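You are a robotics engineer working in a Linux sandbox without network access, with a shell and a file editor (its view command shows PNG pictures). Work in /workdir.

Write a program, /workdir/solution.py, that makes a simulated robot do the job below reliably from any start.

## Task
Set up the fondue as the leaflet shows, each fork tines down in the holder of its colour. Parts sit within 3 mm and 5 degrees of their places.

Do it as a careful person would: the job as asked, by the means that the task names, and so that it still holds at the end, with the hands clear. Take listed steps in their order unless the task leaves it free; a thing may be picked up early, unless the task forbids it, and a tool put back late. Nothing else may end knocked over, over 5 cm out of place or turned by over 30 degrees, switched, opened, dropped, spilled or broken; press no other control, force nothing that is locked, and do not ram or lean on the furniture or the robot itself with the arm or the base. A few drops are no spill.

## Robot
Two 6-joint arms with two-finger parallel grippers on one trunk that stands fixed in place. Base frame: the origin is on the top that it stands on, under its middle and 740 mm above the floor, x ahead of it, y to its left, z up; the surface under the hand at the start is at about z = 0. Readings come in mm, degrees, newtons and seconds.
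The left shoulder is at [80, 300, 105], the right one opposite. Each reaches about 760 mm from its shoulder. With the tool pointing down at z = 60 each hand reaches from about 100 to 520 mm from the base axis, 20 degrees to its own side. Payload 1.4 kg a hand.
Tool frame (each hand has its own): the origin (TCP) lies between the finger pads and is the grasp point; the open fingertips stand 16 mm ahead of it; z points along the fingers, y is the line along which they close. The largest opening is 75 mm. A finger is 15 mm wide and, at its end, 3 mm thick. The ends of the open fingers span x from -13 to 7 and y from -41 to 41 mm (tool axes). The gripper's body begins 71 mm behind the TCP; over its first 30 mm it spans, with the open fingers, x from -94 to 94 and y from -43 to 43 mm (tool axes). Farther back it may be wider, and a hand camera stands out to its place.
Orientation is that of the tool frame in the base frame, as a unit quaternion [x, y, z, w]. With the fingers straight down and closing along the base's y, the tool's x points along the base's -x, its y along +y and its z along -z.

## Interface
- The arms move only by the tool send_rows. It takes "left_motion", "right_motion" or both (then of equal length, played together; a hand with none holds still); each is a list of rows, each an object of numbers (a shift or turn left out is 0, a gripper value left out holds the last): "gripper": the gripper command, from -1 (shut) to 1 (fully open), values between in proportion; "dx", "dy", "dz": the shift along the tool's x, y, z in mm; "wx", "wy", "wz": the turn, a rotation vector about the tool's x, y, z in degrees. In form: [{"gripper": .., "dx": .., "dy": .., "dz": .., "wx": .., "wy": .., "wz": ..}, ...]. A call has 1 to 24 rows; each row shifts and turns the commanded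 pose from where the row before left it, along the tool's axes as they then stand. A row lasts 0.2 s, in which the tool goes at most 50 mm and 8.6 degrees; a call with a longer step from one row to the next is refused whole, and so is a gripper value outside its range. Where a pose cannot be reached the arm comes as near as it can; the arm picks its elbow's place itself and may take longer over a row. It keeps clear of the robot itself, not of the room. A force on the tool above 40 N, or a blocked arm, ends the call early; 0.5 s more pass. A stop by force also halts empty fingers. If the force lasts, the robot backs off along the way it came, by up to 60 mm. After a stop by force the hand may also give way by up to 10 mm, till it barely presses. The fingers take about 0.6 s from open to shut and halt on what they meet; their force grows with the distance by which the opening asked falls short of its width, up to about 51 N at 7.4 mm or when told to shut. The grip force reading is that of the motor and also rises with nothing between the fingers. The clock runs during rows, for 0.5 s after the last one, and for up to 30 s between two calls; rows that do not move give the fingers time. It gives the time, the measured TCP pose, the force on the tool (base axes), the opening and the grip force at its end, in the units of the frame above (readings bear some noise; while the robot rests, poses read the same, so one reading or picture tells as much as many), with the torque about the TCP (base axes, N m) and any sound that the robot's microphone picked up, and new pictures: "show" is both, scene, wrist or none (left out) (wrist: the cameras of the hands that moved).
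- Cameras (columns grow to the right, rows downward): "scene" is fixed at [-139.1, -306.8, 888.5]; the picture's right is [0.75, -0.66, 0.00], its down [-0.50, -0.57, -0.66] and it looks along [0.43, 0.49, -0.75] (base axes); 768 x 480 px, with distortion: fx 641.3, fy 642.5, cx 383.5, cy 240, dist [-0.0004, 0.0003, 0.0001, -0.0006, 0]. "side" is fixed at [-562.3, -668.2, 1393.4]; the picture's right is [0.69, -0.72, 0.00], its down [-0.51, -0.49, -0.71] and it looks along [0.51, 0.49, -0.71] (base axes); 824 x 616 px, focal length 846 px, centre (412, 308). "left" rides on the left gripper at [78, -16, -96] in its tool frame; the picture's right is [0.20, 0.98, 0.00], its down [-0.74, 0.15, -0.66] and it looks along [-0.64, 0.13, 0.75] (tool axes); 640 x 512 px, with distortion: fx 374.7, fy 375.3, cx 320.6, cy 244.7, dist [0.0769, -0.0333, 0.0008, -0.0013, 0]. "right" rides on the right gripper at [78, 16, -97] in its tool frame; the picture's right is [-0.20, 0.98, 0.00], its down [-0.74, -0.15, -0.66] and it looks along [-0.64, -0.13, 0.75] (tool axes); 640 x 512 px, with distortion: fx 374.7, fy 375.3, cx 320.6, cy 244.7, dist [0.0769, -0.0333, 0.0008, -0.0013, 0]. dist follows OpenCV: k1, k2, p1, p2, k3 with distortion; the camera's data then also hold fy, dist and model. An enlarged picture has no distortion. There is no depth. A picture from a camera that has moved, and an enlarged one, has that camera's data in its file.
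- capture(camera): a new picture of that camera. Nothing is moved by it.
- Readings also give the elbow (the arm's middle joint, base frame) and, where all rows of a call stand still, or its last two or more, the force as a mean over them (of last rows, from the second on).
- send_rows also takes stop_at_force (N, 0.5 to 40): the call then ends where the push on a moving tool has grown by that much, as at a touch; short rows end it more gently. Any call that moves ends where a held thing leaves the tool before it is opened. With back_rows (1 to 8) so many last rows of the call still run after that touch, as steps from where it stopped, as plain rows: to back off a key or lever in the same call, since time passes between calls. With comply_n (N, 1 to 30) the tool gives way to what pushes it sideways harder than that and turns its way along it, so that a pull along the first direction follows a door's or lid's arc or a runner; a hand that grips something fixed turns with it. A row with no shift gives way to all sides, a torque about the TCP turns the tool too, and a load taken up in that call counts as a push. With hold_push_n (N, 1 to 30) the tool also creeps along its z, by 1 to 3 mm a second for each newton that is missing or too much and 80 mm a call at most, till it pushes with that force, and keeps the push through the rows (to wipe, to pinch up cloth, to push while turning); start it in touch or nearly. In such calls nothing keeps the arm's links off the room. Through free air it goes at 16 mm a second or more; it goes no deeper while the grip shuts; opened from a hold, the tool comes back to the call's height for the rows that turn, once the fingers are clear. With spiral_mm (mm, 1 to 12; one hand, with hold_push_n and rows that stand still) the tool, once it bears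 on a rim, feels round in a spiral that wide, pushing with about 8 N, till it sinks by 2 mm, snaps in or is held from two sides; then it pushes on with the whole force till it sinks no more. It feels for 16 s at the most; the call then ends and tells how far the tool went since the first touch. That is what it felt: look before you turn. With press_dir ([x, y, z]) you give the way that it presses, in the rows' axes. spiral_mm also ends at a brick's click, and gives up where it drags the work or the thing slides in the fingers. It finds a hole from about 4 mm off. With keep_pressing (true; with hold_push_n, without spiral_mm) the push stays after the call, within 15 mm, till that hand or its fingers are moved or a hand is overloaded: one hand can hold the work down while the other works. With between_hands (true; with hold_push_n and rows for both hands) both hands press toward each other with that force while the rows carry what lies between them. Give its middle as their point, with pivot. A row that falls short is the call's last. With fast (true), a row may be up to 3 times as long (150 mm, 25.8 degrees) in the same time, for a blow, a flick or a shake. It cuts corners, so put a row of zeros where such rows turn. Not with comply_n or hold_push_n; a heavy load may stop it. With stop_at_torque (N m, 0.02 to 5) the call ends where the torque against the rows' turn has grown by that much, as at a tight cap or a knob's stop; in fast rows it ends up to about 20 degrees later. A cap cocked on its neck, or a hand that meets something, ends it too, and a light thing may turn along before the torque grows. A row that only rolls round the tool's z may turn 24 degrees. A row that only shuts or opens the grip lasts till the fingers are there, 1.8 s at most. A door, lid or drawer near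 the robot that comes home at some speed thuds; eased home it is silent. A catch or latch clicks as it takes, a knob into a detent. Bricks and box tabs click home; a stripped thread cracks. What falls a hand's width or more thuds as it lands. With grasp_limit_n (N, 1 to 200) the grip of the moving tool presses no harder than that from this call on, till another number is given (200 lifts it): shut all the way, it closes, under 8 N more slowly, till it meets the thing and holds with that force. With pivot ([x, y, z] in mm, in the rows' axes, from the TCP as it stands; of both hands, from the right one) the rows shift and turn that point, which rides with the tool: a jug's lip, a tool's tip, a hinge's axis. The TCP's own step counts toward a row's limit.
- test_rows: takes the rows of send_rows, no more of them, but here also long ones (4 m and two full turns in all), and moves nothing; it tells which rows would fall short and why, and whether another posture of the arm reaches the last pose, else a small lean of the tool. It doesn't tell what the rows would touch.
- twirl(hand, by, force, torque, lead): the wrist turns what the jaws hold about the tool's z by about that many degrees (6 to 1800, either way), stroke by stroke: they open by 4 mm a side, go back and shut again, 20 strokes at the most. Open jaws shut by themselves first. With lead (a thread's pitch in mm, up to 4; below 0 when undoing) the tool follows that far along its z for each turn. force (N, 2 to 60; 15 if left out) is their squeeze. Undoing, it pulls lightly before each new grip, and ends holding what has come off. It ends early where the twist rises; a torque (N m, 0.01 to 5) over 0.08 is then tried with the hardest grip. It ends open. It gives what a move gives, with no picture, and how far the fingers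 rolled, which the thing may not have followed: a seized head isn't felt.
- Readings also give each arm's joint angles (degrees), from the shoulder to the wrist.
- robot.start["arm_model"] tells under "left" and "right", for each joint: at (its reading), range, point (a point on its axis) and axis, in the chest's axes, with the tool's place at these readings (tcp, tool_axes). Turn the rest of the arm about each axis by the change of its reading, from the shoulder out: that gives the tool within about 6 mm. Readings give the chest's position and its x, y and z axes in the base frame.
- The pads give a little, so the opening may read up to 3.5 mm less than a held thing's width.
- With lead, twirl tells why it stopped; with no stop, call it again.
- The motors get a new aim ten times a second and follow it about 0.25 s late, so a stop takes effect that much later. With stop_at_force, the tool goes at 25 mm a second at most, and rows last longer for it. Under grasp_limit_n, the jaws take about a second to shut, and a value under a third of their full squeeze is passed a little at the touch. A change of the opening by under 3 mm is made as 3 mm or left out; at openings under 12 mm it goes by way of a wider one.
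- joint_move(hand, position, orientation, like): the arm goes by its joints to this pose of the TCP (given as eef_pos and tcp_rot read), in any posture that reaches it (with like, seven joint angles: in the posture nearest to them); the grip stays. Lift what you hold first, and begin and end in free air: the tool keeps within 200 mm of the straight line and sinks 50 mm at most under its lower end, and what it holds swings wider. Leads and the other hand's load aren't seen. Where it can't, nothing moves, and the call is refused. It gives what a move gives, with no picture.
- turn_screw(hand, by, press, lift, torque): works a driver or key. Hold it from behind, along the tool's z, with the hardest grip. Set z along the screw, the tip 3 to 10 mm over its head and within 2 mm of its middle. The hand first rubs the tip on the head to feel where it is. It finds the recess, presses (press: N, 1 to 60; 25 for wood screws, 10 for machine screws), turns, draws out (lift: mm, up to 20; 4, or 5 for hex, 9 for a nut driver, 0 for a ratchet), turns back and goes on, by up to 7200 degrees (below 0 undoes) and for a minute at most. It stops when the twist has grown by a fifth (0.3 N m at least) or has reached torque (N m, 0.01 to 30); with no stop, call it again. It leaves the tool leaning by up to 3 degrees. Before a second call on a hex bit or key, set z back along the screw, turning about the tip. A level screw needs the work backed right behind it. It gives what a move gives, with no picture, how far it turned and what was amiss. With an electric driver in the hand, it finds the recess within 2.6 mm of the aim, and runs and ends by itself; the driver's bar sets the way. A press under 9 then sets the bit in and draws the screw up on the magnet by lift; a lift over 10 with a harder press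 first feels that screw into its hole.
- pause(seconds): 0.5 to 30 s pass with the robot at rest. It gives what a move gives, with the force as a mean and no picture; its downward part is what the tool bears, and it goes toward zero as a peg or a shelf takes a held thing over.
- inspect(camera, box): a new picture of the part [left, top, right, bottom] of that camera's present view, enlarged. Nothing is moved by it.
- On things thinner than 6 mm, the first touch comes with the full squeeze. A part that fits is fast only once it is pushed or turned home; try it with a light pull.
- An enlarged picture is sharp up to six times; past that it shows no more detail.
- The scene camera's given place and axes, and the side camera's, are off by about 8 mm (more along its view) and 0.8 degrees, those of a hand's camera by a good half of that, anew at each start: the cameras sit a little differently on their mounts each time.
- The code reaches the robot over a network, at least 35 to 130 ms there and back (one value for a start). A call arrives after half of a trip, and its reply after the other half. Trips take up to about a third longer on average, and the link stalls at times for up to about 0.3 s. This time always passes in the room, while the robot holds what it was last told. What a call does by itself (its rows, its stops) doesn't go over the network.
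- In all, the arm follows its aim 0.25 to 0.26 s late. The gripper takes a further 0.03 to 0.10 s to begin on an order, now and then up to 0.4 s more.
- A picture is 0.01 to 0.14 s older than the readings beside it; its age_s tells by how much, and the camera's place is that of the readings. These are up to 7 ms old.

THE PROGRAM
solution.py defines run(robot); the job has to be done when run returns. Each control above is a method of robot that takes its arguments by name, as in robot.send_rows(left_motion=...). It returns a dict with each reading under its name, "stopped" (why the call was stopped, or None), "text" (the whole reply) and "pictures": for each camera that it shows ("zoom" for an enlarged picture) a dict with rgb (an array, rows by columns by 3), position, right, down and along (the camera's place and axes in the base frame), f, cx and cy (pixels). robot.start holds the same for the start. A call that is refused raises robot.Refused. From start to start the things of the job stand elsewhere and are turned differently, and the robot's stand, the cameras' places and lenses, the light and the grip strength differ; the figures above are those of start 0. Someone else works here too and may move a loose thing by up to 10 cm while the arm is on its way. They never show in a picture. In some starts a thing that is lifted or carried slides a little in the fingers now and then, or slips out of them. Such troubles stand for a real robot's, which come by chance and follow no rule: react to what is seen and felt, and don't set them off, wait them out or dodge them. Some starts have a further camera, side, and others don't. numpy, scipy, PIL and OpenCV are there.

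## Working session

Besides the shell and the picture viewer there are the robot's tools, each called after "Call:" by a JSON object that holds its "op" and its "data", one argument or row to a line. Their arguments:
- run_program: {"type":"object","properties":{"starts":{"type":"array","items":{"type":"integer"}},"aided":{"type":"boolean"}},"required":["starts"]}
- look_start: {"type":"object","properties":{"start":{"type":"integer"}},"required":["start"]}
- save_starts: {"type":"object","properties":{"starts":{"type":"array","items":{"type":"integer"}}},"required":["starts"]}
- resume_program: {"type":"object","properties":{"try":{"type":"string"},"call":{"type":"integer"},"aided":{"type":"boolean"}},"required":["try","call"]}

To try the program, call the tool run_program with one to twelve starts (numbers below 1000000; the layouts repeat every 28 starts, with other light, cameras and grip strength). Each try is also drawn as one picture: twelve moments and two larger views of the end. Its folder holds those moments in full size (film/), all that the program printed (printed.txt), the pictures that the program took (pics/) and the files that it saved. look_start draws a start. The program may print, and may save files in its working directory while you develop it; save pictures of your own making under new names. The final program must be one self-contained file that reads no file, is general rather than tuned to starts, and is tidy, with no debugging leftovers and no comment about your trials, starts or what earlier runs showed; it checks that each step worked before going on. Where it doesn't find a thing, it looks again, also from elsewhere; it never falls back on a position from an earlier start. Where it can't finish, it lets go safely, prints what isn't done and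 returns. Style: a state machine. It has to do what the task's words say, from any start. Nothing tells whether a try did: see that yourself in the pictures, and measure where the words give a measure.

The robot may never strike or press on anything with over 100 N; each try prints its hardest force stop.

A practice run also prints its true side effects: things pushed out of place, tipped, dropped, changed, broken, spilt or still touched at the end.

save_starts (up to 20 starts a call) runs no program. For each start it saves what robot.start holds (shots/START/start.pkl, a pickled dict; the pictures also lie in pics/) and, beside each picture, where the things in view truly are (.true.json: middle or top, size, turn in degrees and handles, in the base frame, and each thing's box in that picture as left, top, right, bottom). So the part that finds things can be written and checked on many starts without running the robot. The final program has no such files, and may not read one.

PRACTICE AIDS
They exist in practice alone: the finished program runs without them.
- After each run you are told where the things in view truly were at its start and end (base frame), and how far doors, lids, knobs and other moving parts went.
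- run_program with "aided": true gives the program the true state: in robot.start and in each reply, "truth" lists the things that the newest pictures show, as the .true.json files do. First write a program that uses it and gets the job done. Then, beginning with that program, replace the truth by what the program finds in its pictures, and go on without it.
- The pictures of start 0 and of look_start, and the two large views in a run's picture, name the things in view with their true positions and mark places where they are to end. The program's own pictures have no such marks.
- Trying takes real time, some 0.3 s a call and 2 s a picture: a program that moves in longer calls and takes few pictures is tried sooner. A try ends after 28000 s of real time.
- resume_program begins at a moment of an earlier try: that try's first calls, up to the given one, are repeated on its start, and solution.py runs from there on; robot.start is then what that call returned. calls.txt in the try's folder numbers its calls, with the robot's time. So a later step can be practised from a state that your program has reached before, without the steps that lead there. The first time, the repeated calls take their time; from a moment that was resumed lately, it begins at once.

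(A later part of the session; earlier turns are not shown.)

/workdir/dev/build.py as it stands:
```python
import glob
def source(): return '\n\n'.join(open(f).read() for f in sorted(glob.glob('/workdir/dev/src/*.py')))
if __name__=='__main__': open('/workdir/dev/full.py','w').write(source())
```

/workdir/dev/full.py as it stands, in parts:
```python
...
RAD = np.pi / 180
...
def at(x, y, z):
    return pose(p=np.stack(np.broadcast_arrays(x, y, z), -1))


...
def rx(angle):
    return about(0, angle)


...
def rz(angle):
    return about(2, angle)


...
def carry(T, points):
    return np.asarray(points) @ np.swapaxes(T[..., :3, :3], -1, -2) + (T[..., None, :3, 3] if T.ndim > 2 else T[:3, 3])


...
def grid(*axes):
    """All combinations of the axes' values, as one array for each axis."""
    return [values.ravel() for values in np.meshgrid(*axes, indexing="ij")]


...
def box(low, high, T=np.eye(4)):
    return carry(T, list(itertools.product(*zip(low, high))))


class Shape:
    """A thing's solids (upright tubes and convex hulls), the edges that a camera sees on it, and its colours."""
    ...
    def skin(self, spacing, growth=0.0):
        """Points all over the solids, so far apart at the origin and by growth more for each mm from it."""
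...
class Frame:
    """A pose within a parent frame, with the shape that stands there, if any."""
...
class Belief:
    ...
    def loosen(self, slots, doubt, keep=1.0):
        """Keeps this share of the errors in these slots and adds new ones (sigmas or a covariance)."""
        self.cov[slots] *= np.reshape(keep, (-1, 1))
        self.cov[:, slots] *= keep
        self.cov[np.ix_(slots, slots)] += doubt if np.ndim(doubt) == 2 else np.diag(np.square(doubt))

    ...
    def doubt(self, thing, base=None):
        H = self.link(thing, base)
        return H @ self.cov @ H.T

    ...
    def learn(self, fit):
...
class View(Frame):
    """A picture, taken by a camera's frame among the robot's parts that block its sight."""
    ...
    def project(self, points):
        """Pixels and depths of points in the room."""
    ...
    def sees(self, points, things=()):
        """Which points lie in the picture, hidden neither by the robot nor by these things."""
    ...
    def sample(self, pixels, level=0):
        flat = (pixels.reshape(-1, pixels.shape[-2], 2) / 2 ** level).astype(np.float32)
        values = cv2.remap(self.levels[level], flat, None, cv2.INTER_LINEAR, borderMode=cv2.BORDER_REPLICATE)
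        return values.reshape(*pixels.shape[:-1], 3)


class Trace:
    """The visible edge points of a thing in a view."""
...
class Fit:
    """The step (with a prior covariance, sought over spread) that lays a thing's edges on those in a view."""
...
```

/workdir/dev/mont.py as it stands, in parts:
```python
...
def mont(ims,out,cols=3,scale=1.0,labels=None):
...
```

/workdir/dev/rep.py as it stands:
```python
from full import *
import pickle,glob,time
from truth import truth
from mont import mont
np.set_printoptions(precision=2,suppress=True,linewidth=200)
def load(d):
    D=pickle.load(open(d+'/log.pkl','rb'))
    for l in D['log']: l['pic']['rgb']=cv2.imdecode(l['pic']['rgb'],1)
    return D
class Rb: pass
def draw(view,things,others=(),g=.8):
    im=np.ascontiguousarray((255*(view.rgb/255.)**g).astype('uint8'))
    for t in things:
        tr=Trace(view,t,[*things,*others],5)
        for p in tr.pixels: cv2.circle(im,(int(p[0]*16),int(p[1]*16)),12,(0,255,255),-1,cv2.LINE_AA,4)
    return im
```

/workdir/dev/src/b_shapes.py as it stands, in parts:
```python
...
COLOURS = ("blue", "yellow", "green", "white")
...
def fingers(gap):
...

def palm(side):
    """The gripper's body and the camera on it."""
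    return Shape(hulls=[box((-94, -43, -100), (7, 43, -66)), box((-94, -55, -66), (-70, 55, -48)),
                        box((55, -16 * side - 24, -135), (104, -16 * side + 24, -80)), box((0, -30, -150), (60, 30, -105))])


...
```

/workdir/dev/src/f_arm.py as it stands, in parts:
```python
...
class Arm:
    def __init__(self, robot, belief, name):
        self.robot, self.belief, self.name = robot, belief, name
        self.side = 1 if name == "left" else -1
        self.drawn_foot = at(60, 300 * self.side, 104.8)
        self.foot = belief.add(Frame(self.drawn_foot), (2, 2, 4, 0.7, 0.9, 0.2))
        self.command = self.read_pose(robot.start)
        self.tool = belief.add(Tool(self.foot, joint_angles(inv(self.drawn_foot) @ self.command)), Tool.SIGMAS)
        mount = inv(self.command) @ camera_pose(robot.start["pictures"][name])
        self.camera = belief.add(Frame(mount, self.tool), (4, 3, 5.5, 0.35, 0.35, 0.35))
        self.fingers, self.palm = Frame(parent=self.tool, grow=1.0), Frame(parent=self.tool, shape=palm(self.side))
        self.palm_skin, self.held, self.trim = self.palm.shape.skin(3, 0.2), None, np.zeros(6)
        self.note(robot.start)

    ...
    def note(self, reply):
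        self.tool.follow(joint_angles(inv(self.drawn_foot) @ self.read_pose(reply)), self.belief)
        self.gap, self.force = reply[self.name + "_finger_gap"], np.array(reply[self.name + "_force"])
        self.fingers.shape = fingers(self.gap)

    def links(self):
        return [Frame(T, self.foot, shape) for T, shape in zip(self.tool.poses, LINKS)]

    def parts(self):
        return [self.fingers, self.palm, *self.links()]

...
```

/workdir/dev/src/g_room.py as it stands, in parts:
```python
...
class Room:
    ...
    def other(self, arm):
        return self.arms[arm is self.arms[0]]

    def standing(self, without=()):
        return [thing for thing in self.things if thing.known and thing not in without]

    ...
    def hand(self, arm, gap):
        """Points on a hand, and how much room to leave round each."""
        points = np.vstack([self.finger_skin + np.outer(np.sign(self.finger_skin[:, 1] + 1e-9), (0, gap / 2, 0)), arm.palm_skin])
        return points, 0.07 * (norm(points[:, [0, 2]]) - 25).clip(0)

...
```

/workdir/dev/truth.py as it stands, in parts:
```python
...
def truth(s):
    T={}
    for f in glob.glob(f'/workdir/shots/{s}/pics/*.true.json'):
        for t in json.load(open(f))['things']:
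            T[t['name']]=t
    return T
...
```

View /workdir/view/a.png

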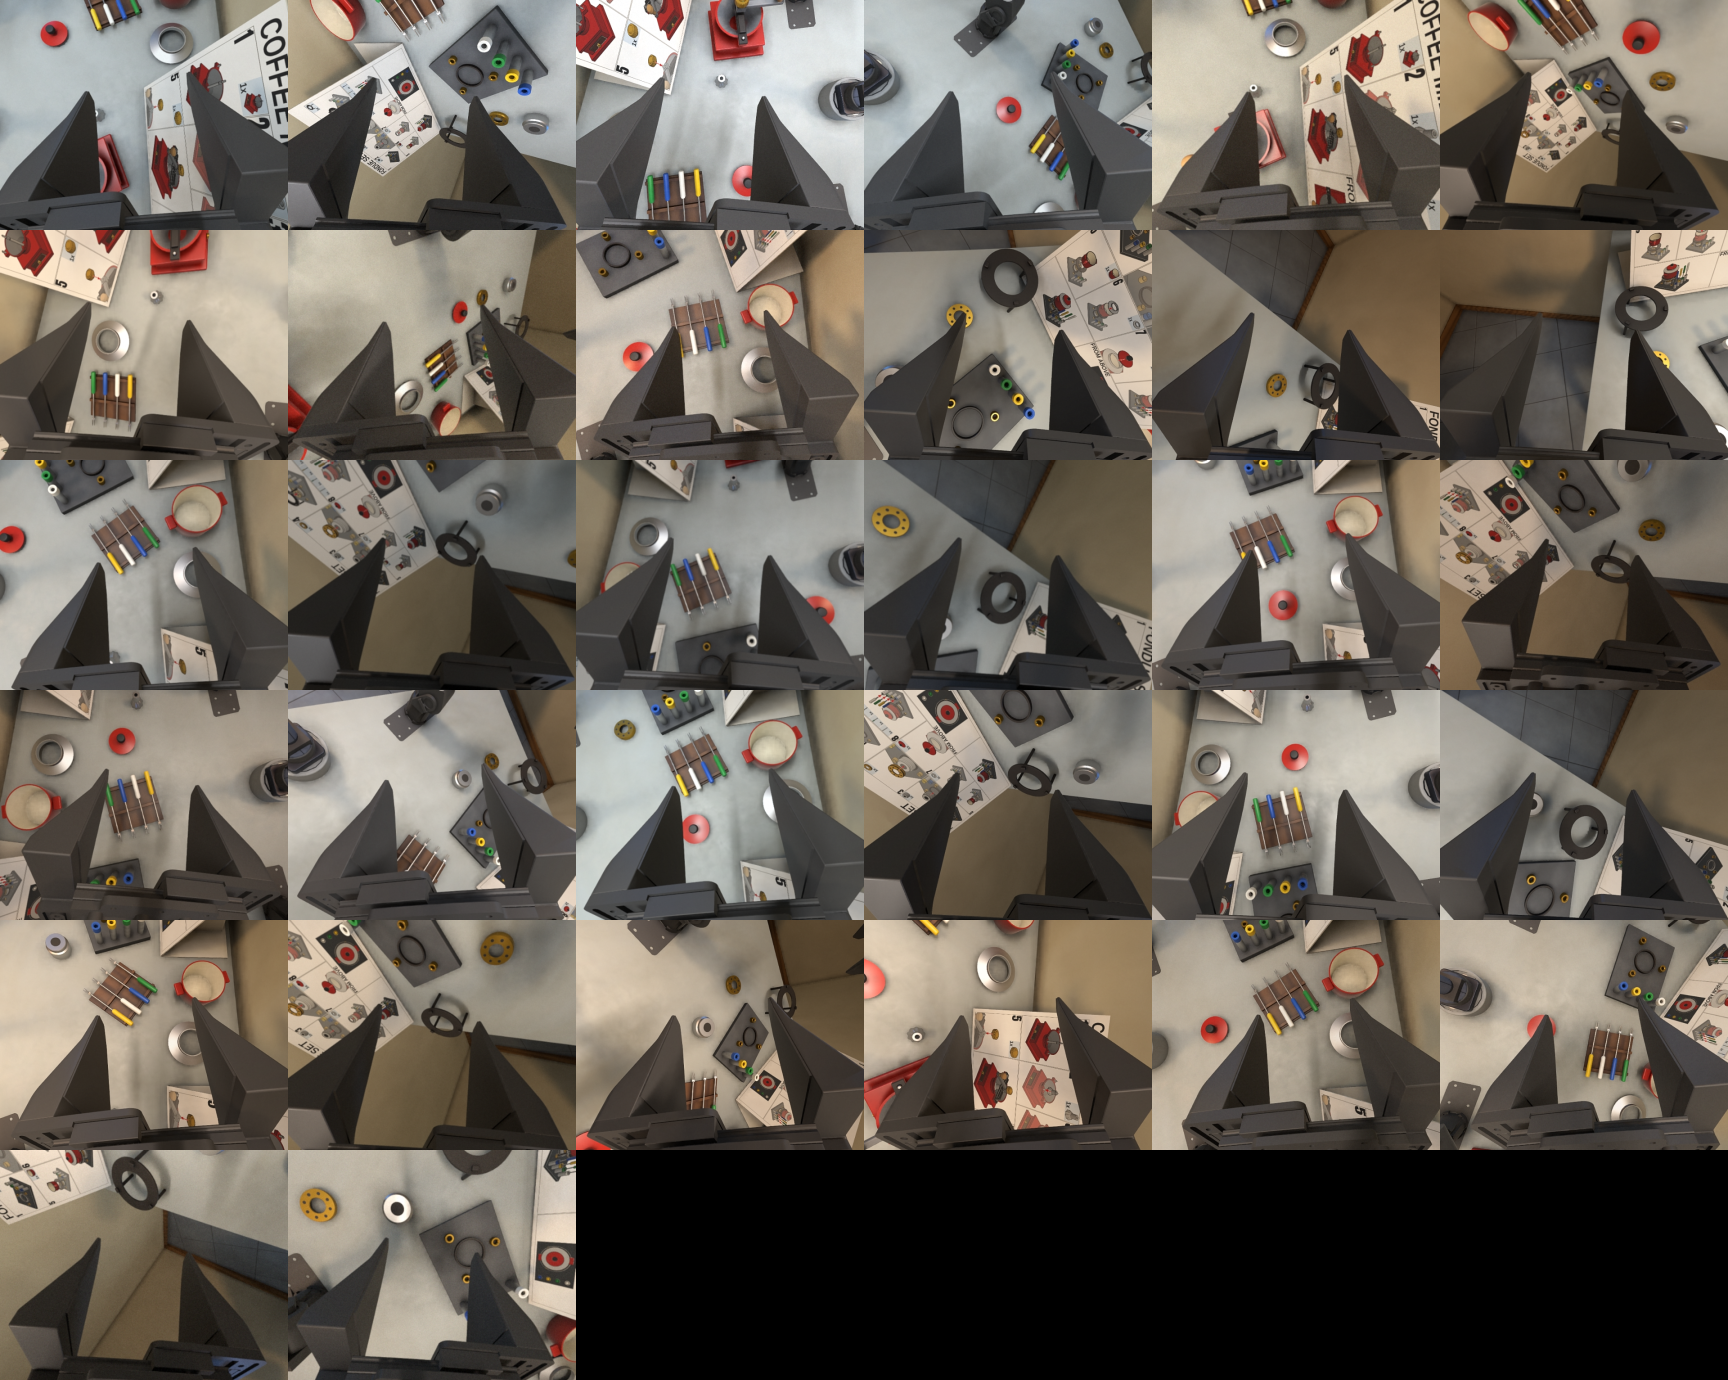

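```bash
cd /workdir/dev; python - <<'EOF'
s=open('src/b_shapes.py').read()
i=s.index('def palm'); j=s.index('LINKS =')
s=s[:i]+'''def camera_housing(side):
    return Shape(hulls=[box((55, -16 * side - 24, -135), (104, -16 * side + 24, -80)), box((0, -30, -150), (60, 30, -105))])


PALM = Shape(hulls=[box((-94, -43, -100), (7, 43, -66)), box((-94, -55, -66), (-70, 55, -48))])
'''+s[j:]
open('src/b_shapes.py','w').write(s)
s=open('src/f_arm.py').read()
s=s.replace('''        self.fingers, self.palm = Frame(parent=self.tool, grow=1.0), Frame(parent=self.tool, shape=palm(self.side))
        self.palm_skin, self.held, self.trim = self.palm.shape.skin(3, 0.2), None, np.zeros(6)
''','''        self.fingers = Frame(parent=self.tool, grow=1.0)
        self.body = [Frame(parent=self.tool, shape=shape, grow=2.0) for shape in (PALM, camera_housing(self.side))]
        self.body_skin = np.vstack([part.shape.skin(3, 0.2) for part in self.body])
        self.held, self.trim = None, np.zeros(6)
''').replace('[self.fingers, self.palm, *self.links()]','[self.fingers, *self.body, *self.links()]')
open('src/f_arm.py','w').write(s)
s=open('src/g_room.py').read().replace('arm.palm_skin','arm.body_skin'); open('src/g_room.py','w').write(s)
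EOF
python build.py
cat >> rep.py <<'EOF'
NAMES={'slate':'fondue slate','burner':'fondue burner','flame ring':'flame ring','stand':'pot stand','pot':'fondue pot','splash guard':'splash guard','lid':'fondue lid',**{c+' fork':c+' fondue fork' for c in COLOURS}}
def tpose(t):
    if 'fork' in t['name']: return at(*t['centre'])@rz(t['yaw'])@rx(t['tilt'])@at(0,0,-78.5)
    return at(*t['centre'][:2],0)@rz(t['yaw'])
def errs(room,T):
    """errors against truth after the best planar alignment"""
    th=[t for t in room.things if t.known]; mid=lambda t,P:carry(P,(0,0,78.5) if 'fork' in t.name else (0,0,0))
    A=np.array([mid(t,t.world) for t in th]); B=np.array([mid(t,tpose(T[NAMES[t.name]])) for t in th])
    a,b=A-A.mean(0),B-B.mean(0); ang=np.arctan2((a[:,0]*b[:,1]-a[:,1]*b[:,0]).sum(),(a[:,:2]*b[:,:2]).sum())/RAD
    e=carry(rz(ang),a)-b; e[:,2]=(A-B)[:,2]
    return {t.name:x.round(1).tolist() for t,x in zip(th,e)},(A-B).mean(0),ang
EOF
cat > t1.py <<'EOF'
from rep import *
import sys
ims=[]; stats=[]; obs=[]
for s in (1,10,5,7,3,14,16,20):
    D=load(f'../runs/008_start{s}'); r=Rb(); r.start=D['start']; room=Room(r); T=truth(s); B=room.belief; t0=time.time()
    for t in room.things:
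        t.T=tpose(T[NAMES[t.name]]); t.known=True
        B.loosen(t.slots,[8,8,4,2,2,3] if 'fork' in t.name else [8,8,.3,.2,.2,3],0)
    for k,l in enumerate(D['log']):
        arm=room.arms[l['arm']=='right']; arm.note(l['reply'])
        if l['tag']=='gap':
            v=View(l['pic'],arm.camera,[]); f=Fit(v,arm.fingers,[],B.doubt(arm.fingers,v),starts=60); B.learn(f)
            if s in(1,5): print(s,arm.name,arm.gap,'%.2f %d'%(f.share,f.count),f.step)
            if s in (1,5) and arm.name=='left': ims.append(draw(v,[Frame(arm.fingers.world,shape=arm.fingers.shape)]))
            continue
        v=View(l['pic'],arm.camera,arm.parts()+room.other(arm).parts()); line=''
        for t in sorted(room.things,key=lambda t:-len(Trace(v,t,room.things).points)):
            f=Fit(v,t,room.standing([t]),B.doubt(t,v))
            if f.count>=20:
                line+=' %s %.2f/%d'%(t.name[:5],f.share,f.count)
                if f.share>.5:
                    B.learn(f); obs.append((s,k,t.name,f.share,f.count))
                    ring=carry(t.world,t.shape.middle)*[1,1,0]; x,y=grid(np.arange(100,600,15.),np.arange(-250,600,15.)); P=np.c_[x,y,0*x]
                    P=P[v.sees(P,room.things)]; col=lambda P:(v.sample(v.project(P)[0][None])[0]/16)**2-4
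                    tab=np.median(col(P),0)
                    for c,pts in t.shape.marks:
                        P=carry(t.world,pts); P=P[v.sees(P,room.standing([t] if 'fork' in t.name or t.name=='pot' else []))]
                        if len(P): stats+=[(t.name,c,tab,x) for x in col(P)]
        if s in(1,5): print(k,arm.name,line)
        if s in (1,5) and k in(6,7,8): ims.append(draw(v,room.things))
    print(s,round(time.time()-t0,1),*errs(room,T))
pickle.dump(stats,open('col.pkl','wb')); mont(ims,'a',3,.9)
EOF
python t1.py
```

```text
1 left 12.2 1.00 60 [-3.36 -7.03  2.62  0.01  0.1  -0.14]
1 left 40.0 1.00 60 [-0.58 -0.25  0.18  0.07  0.   -0.  ]
1 left 74.9 1.00 79 [ 0.19  0.06 -0.    0.12  0.01 -0.08]
1 right 11.8 1.00 60 [-8.79 -0.77 -2.89  0.09  0.21 -0.05]
1 right 39.7 0.98 60 [ 0.05 -0.01  0.04 -0.05  0.02 -0.01]
1 right 74.9 0.99 82 [ 0.52 -0.19 -0.13 -0.19  0.01  0.14]
6 right  splas 0.94/151 lid 0.96/54 yello 0.94/35 white 0.84/31 blue  0.57/30
7 left  slate 0.96/396 flame 0.77/65 pot 0.96/82 burne 0.92/83 stand 0.77/100 green 1.00/22
8 left  lid 1.00/35 yello 0.86/28 blue  0.81/21 white 0.80/20
9 left  slate 0.96/301 stand 0.85/168 flame 0.93/101 burne 0.99/94 white 0.78/40 yello 0.86/36 blue  0.79/29
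10 right  slate 0.95/228 flame 0.54/97 stand 0.89/61 lid 1.00/65 burne 0.85/61 yello 0.93/46 white 0.86/35 blue  0.39/31
11 left  slate 0.98/146 stand 0.83/129 flame 0.93/118 burne 0.97/87
12 left  splas 0.89/161 pot 0.87/106 blue  0.65/57 green 0.85/53 white 0.74/46 yello 0.90/39
13 right  splas 0.86/148 pot 0.90/89 blue  0.62/45 green 0.79/43 white 0.87/31
14 left 
1 1.5 {'slate': [0.3, 0.7, 0.4], 'burner': [-0.3, 1.1, -0.1], 'flame ring': [0.4, 0.3, -0.0], 'stand': [-0.4, 0.7, -0.1], 'pot': [-1.8, 1.0, -0.1], 'splash guard': [0.2, 1.1, -0.0], 'lid': [-0.5, -0.3, -0.0], 'blue fork': [0.6, -8.1, -0.8], 'yellow fork': [0.2, 0.3, 0.3], 'green fork': [0.3, 0.1, 0.1], 'white fork': [1.1, 3.2, -2.4]} [-8.68  0.25 -0.26] -0.16796007601737817
10 1.4 {'slate': [0.1, 1.2, 0.5], 'burner': [0.1, 1.3, 0.0], 'flame ring': [-0.0, 0.5, -0.1], 'stand': [-0.3, 0.7, -0.2], 'pot': [-0.8, -0.5, -0.1], 'splash guard': [1.4, -0.6, 0.0], 'lid': [0.2, -0.5, -0.2], 'blue fork': [-0.2, -0.4, 0.9], 'yellow fork': [-0.6, -0.0, 1.2], 'green fork': [0.7, -1.4, -0.2], 'white fork': [-0.5, -0.2, 1.1]} [-3.11  5.01  0.26] -0.7196634307822938
5 left 11.9 1.00 58 [-3.61  3.58  4.61 -0.1  -0.07  0.04]
5 left 40.0 1.00 58 [ 1.97  0.73 -0.35 -0.03  0.03 -0.  ]
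5 left 74.8 1.00 80 [ 0.13  0.08  0.03  0.08 -0.06 -0.  ]
5 right 12.4 0.97 58 [ 1.2  -2.19  0.91 -0.11  0.04 -0.1 ]
5 right 40.5 0.98 54 [ 4.24 -1.36 -1.01  0.06  0.21  0.  ]
5 right 75.1 1.00 74 [ 2.   -0.65 -0.6   0.05  0.17 -0.07]
6 right  slate 0.97/214 pot 0.87/116 splas 0.87/120 white 0.88/51 blue  0.86/51 green 0.92/51 lid 0.98/44
7 left  slate 0.90/229 stand 0.91/192 flame 0.99/79 burne 1.00/29
8 left  stand 0.43/152 flame 0.31/118
9 left  slate 0.85/247 splas 0.94/115 pot 0.91/106 lid 1.00/59 yello 0.89/46 white 0.87/46 blue  0.80/45 green 0.67/45
10 left  stand 0.36/160 slate 0.65/51
11 right  slate 0.93/334 flame 0.47/102 burne 0.87/76 stand 0.87/75
12 right  splas 0.93/165 lid 0.96/57 pot 0.90/52 green 1.00/22 blue  0.95/22 yello 1.00/22 white 1.00/20
13 left 
14 left  slate 0.90/129 splas 0.80/71 lid 1.00/63 yello 0.87/46 blue  0.70/44 white 0.89/44 green 0.61/36
5 1.4 {'slate': [0.7, -0.2, 0.5], 'burner': [-0.7, -0.2, -0.1], 'flame ring': [0.1, -0.2, -0.0], 'stand': [-0.0, -1.6, -0.2], 'pot': [-0.7, -0.1, 0.1], 'splash guard': [0.3, 0.4, -0.1], 'lid': [0.3, 0.6, -0.2], 'blue fork': [-0.1, 0.5, 0.0], 'yellow fork': [-0.4, -0.1, 0.4], 'green fork': [0.3, 0.6, 0.4], 'white fork': [0.3, 0.3, 0.3]} [ 5.67 -2.01  0.1 ] 0.7148839543398844
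7 1.3 {'slate': [-0.1, 0.1, 0.4], 'burner': [-0.0, -0.3, -0.1], 'flame ring': [-0.8, 2.4, -0.0], 'stand': [0.3, 0.9, -0.2], 'pot': [-0.9, -0.9, -0.0], 'splash guard': [0.8, -0.5, -0.0], 'lid': [-0.1, -0.1, -0.1], 'blue fork': [0.7, -0.3, -0.4], 'yellow fork': [-0.1, -0.5, -0.2], 'green fork': [-0.1, -0.7, -0.7], 'white fork': [0.3, -0.2, 0.0]} [ 0.22 -7.3  -0.11] 1.5972026246170143
3 1.4 {'slate': [-0.3, -0.1, 0.4], 'burner': [0.2, 0.3, -0.0], 'flame ring': [0.4, 1.2, -0.1], 'stand': [0.2, 0.9, -0.2], 'pot': [-0.6, -0.2, -0.1], 'splash guard': [0.3, 0.6, 0.1], 'lid': [0.2, -0.5, -0.1], 'blue fork': [0.3, -0.3, 0.9], 'yellow fork': [-0.5, -1.2, 0.9], 'green fork': [0.4, 0.4, -0.6], 'white fork': [-0.6, -1.0, 0.5]} [-5.44  4.11  0.16] -0.9817667311337546
14 1.4 {'slate': [0.0, 0.7, 0.5], 'burner': [0.1, 1.1, -0.1], 'flame ring': [-0.3, -0.3, -0.0], 'stand': [0.6, 0.9, -0.3], 'pot': [-1.2, -0.3, -0.1], 'splash guard': [0.5, 0.4, 0.1], 'lid': [0.6, 0.3, -0.1], 'blue fork': [-0.1, -0.6, 0.9], 'yellow fork': [-0.1, -0.7, 0.5], 'green fork': [-0.1, -0.8, 0.8], 'white fork': [-0.0, -0.7, 0.6]} [-2.79 -2.22  0.25] 0.7548305005185966
16 1.3 {'slate': [-0.3, 0.7, 0.3], 'burner': [-0.6, -0.1, -0.1], 'flame ring': [-0.4, 1.1, 0.0], 'stand': [0.6, 0.9, -0.2], 'pot': [-1.5, -0.5, 0.1], 'splash guard': [0.0, 0.1, -0.0], 'lid': [0.6, -0.6, -0.0], 'blue fork': [0.5, -1.0, 0.0], 'yellow fork': [0.3, -0.3, 0.3], 'green fork': [1.2, -0.3, 0.9], 'white fork': [-0.5, -0.1, 0.5]} [-6.01  2.62  0.16] -0.9627547412530474
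20 1.5 {'slate': [-0.3, 0.3, 0.7], 'burner': [-0.1, 0.1, -0.1], 'flame ring': [-0.4, 0.3, 0.0], 'stand': [0.5, 0.0, -0.3], 'pot': [-1.1, -0.3, 0.0], 'splash guard': [0.6, -0.1, -0.1], 'lid': [0.8, -0.3, -0.1], 'blue fork': [0.2, -0.3, -0.2], 'yellow fork': [-0.3, 0.5, -0.6], 'green fork': [-0.2, -0.7, 0.0], 'white fork': [0.4, 0.5, -0.7]} [-4.44 -3.4  -0.14] 1.1112589130466366
```

View /workdir/view/a.png

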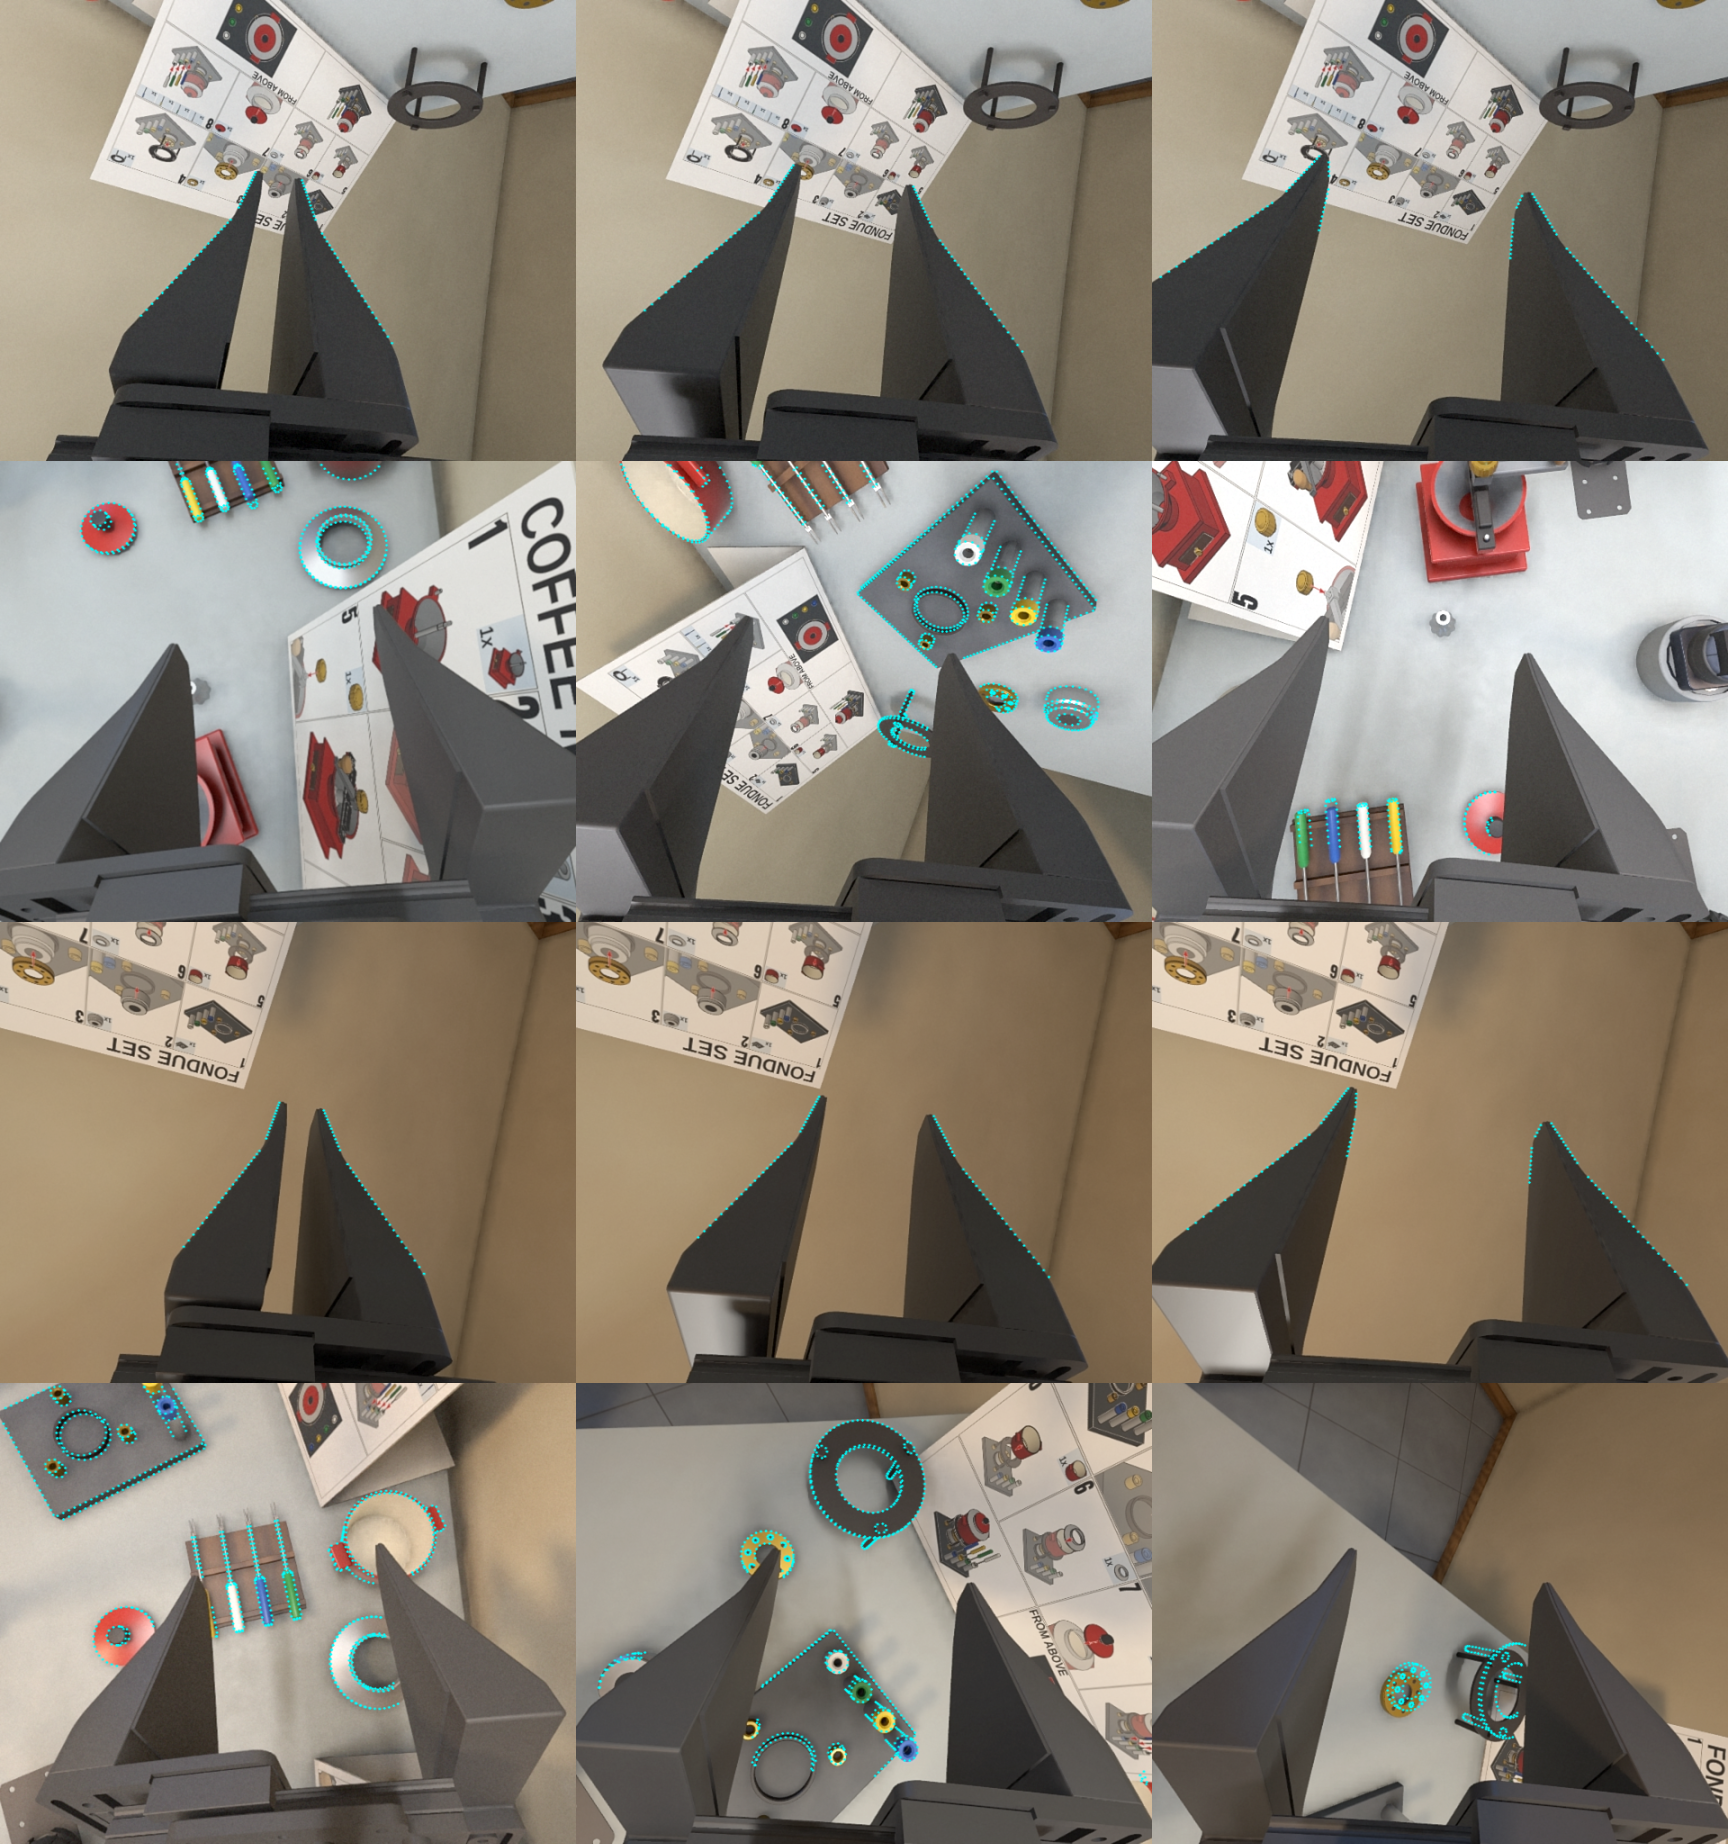

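```bash
cd /workdir; ls dev dev/src; wc -l dev/src/*.py
```

```text
dev:
__pycache__
build.py
col.pkl
d1.py
d2.py
d3.py
d4.py
d5.py
dims.py
ex1.py
ex2.py
ex3.py
ex4.py
full.py
k1.pkl
k1.py
k2.py
k3.py
k4.py
kin.py
mont.py
mot.py
old
rep.py
src
t1.py
truth.py

dev/src:
a_geom.py
b_shapes.py
c_belief.py
d_see.py
f_arm.py
g_room.py
  208 dev/src/a_geom.py
  115 dev/src/b_shapes.py
   80 dev/src/c_belief.py
  145 dev/src/d_see.py
  180 dev/src/f_arm.py
  145 dev/src/g_room.py
  873 total
```

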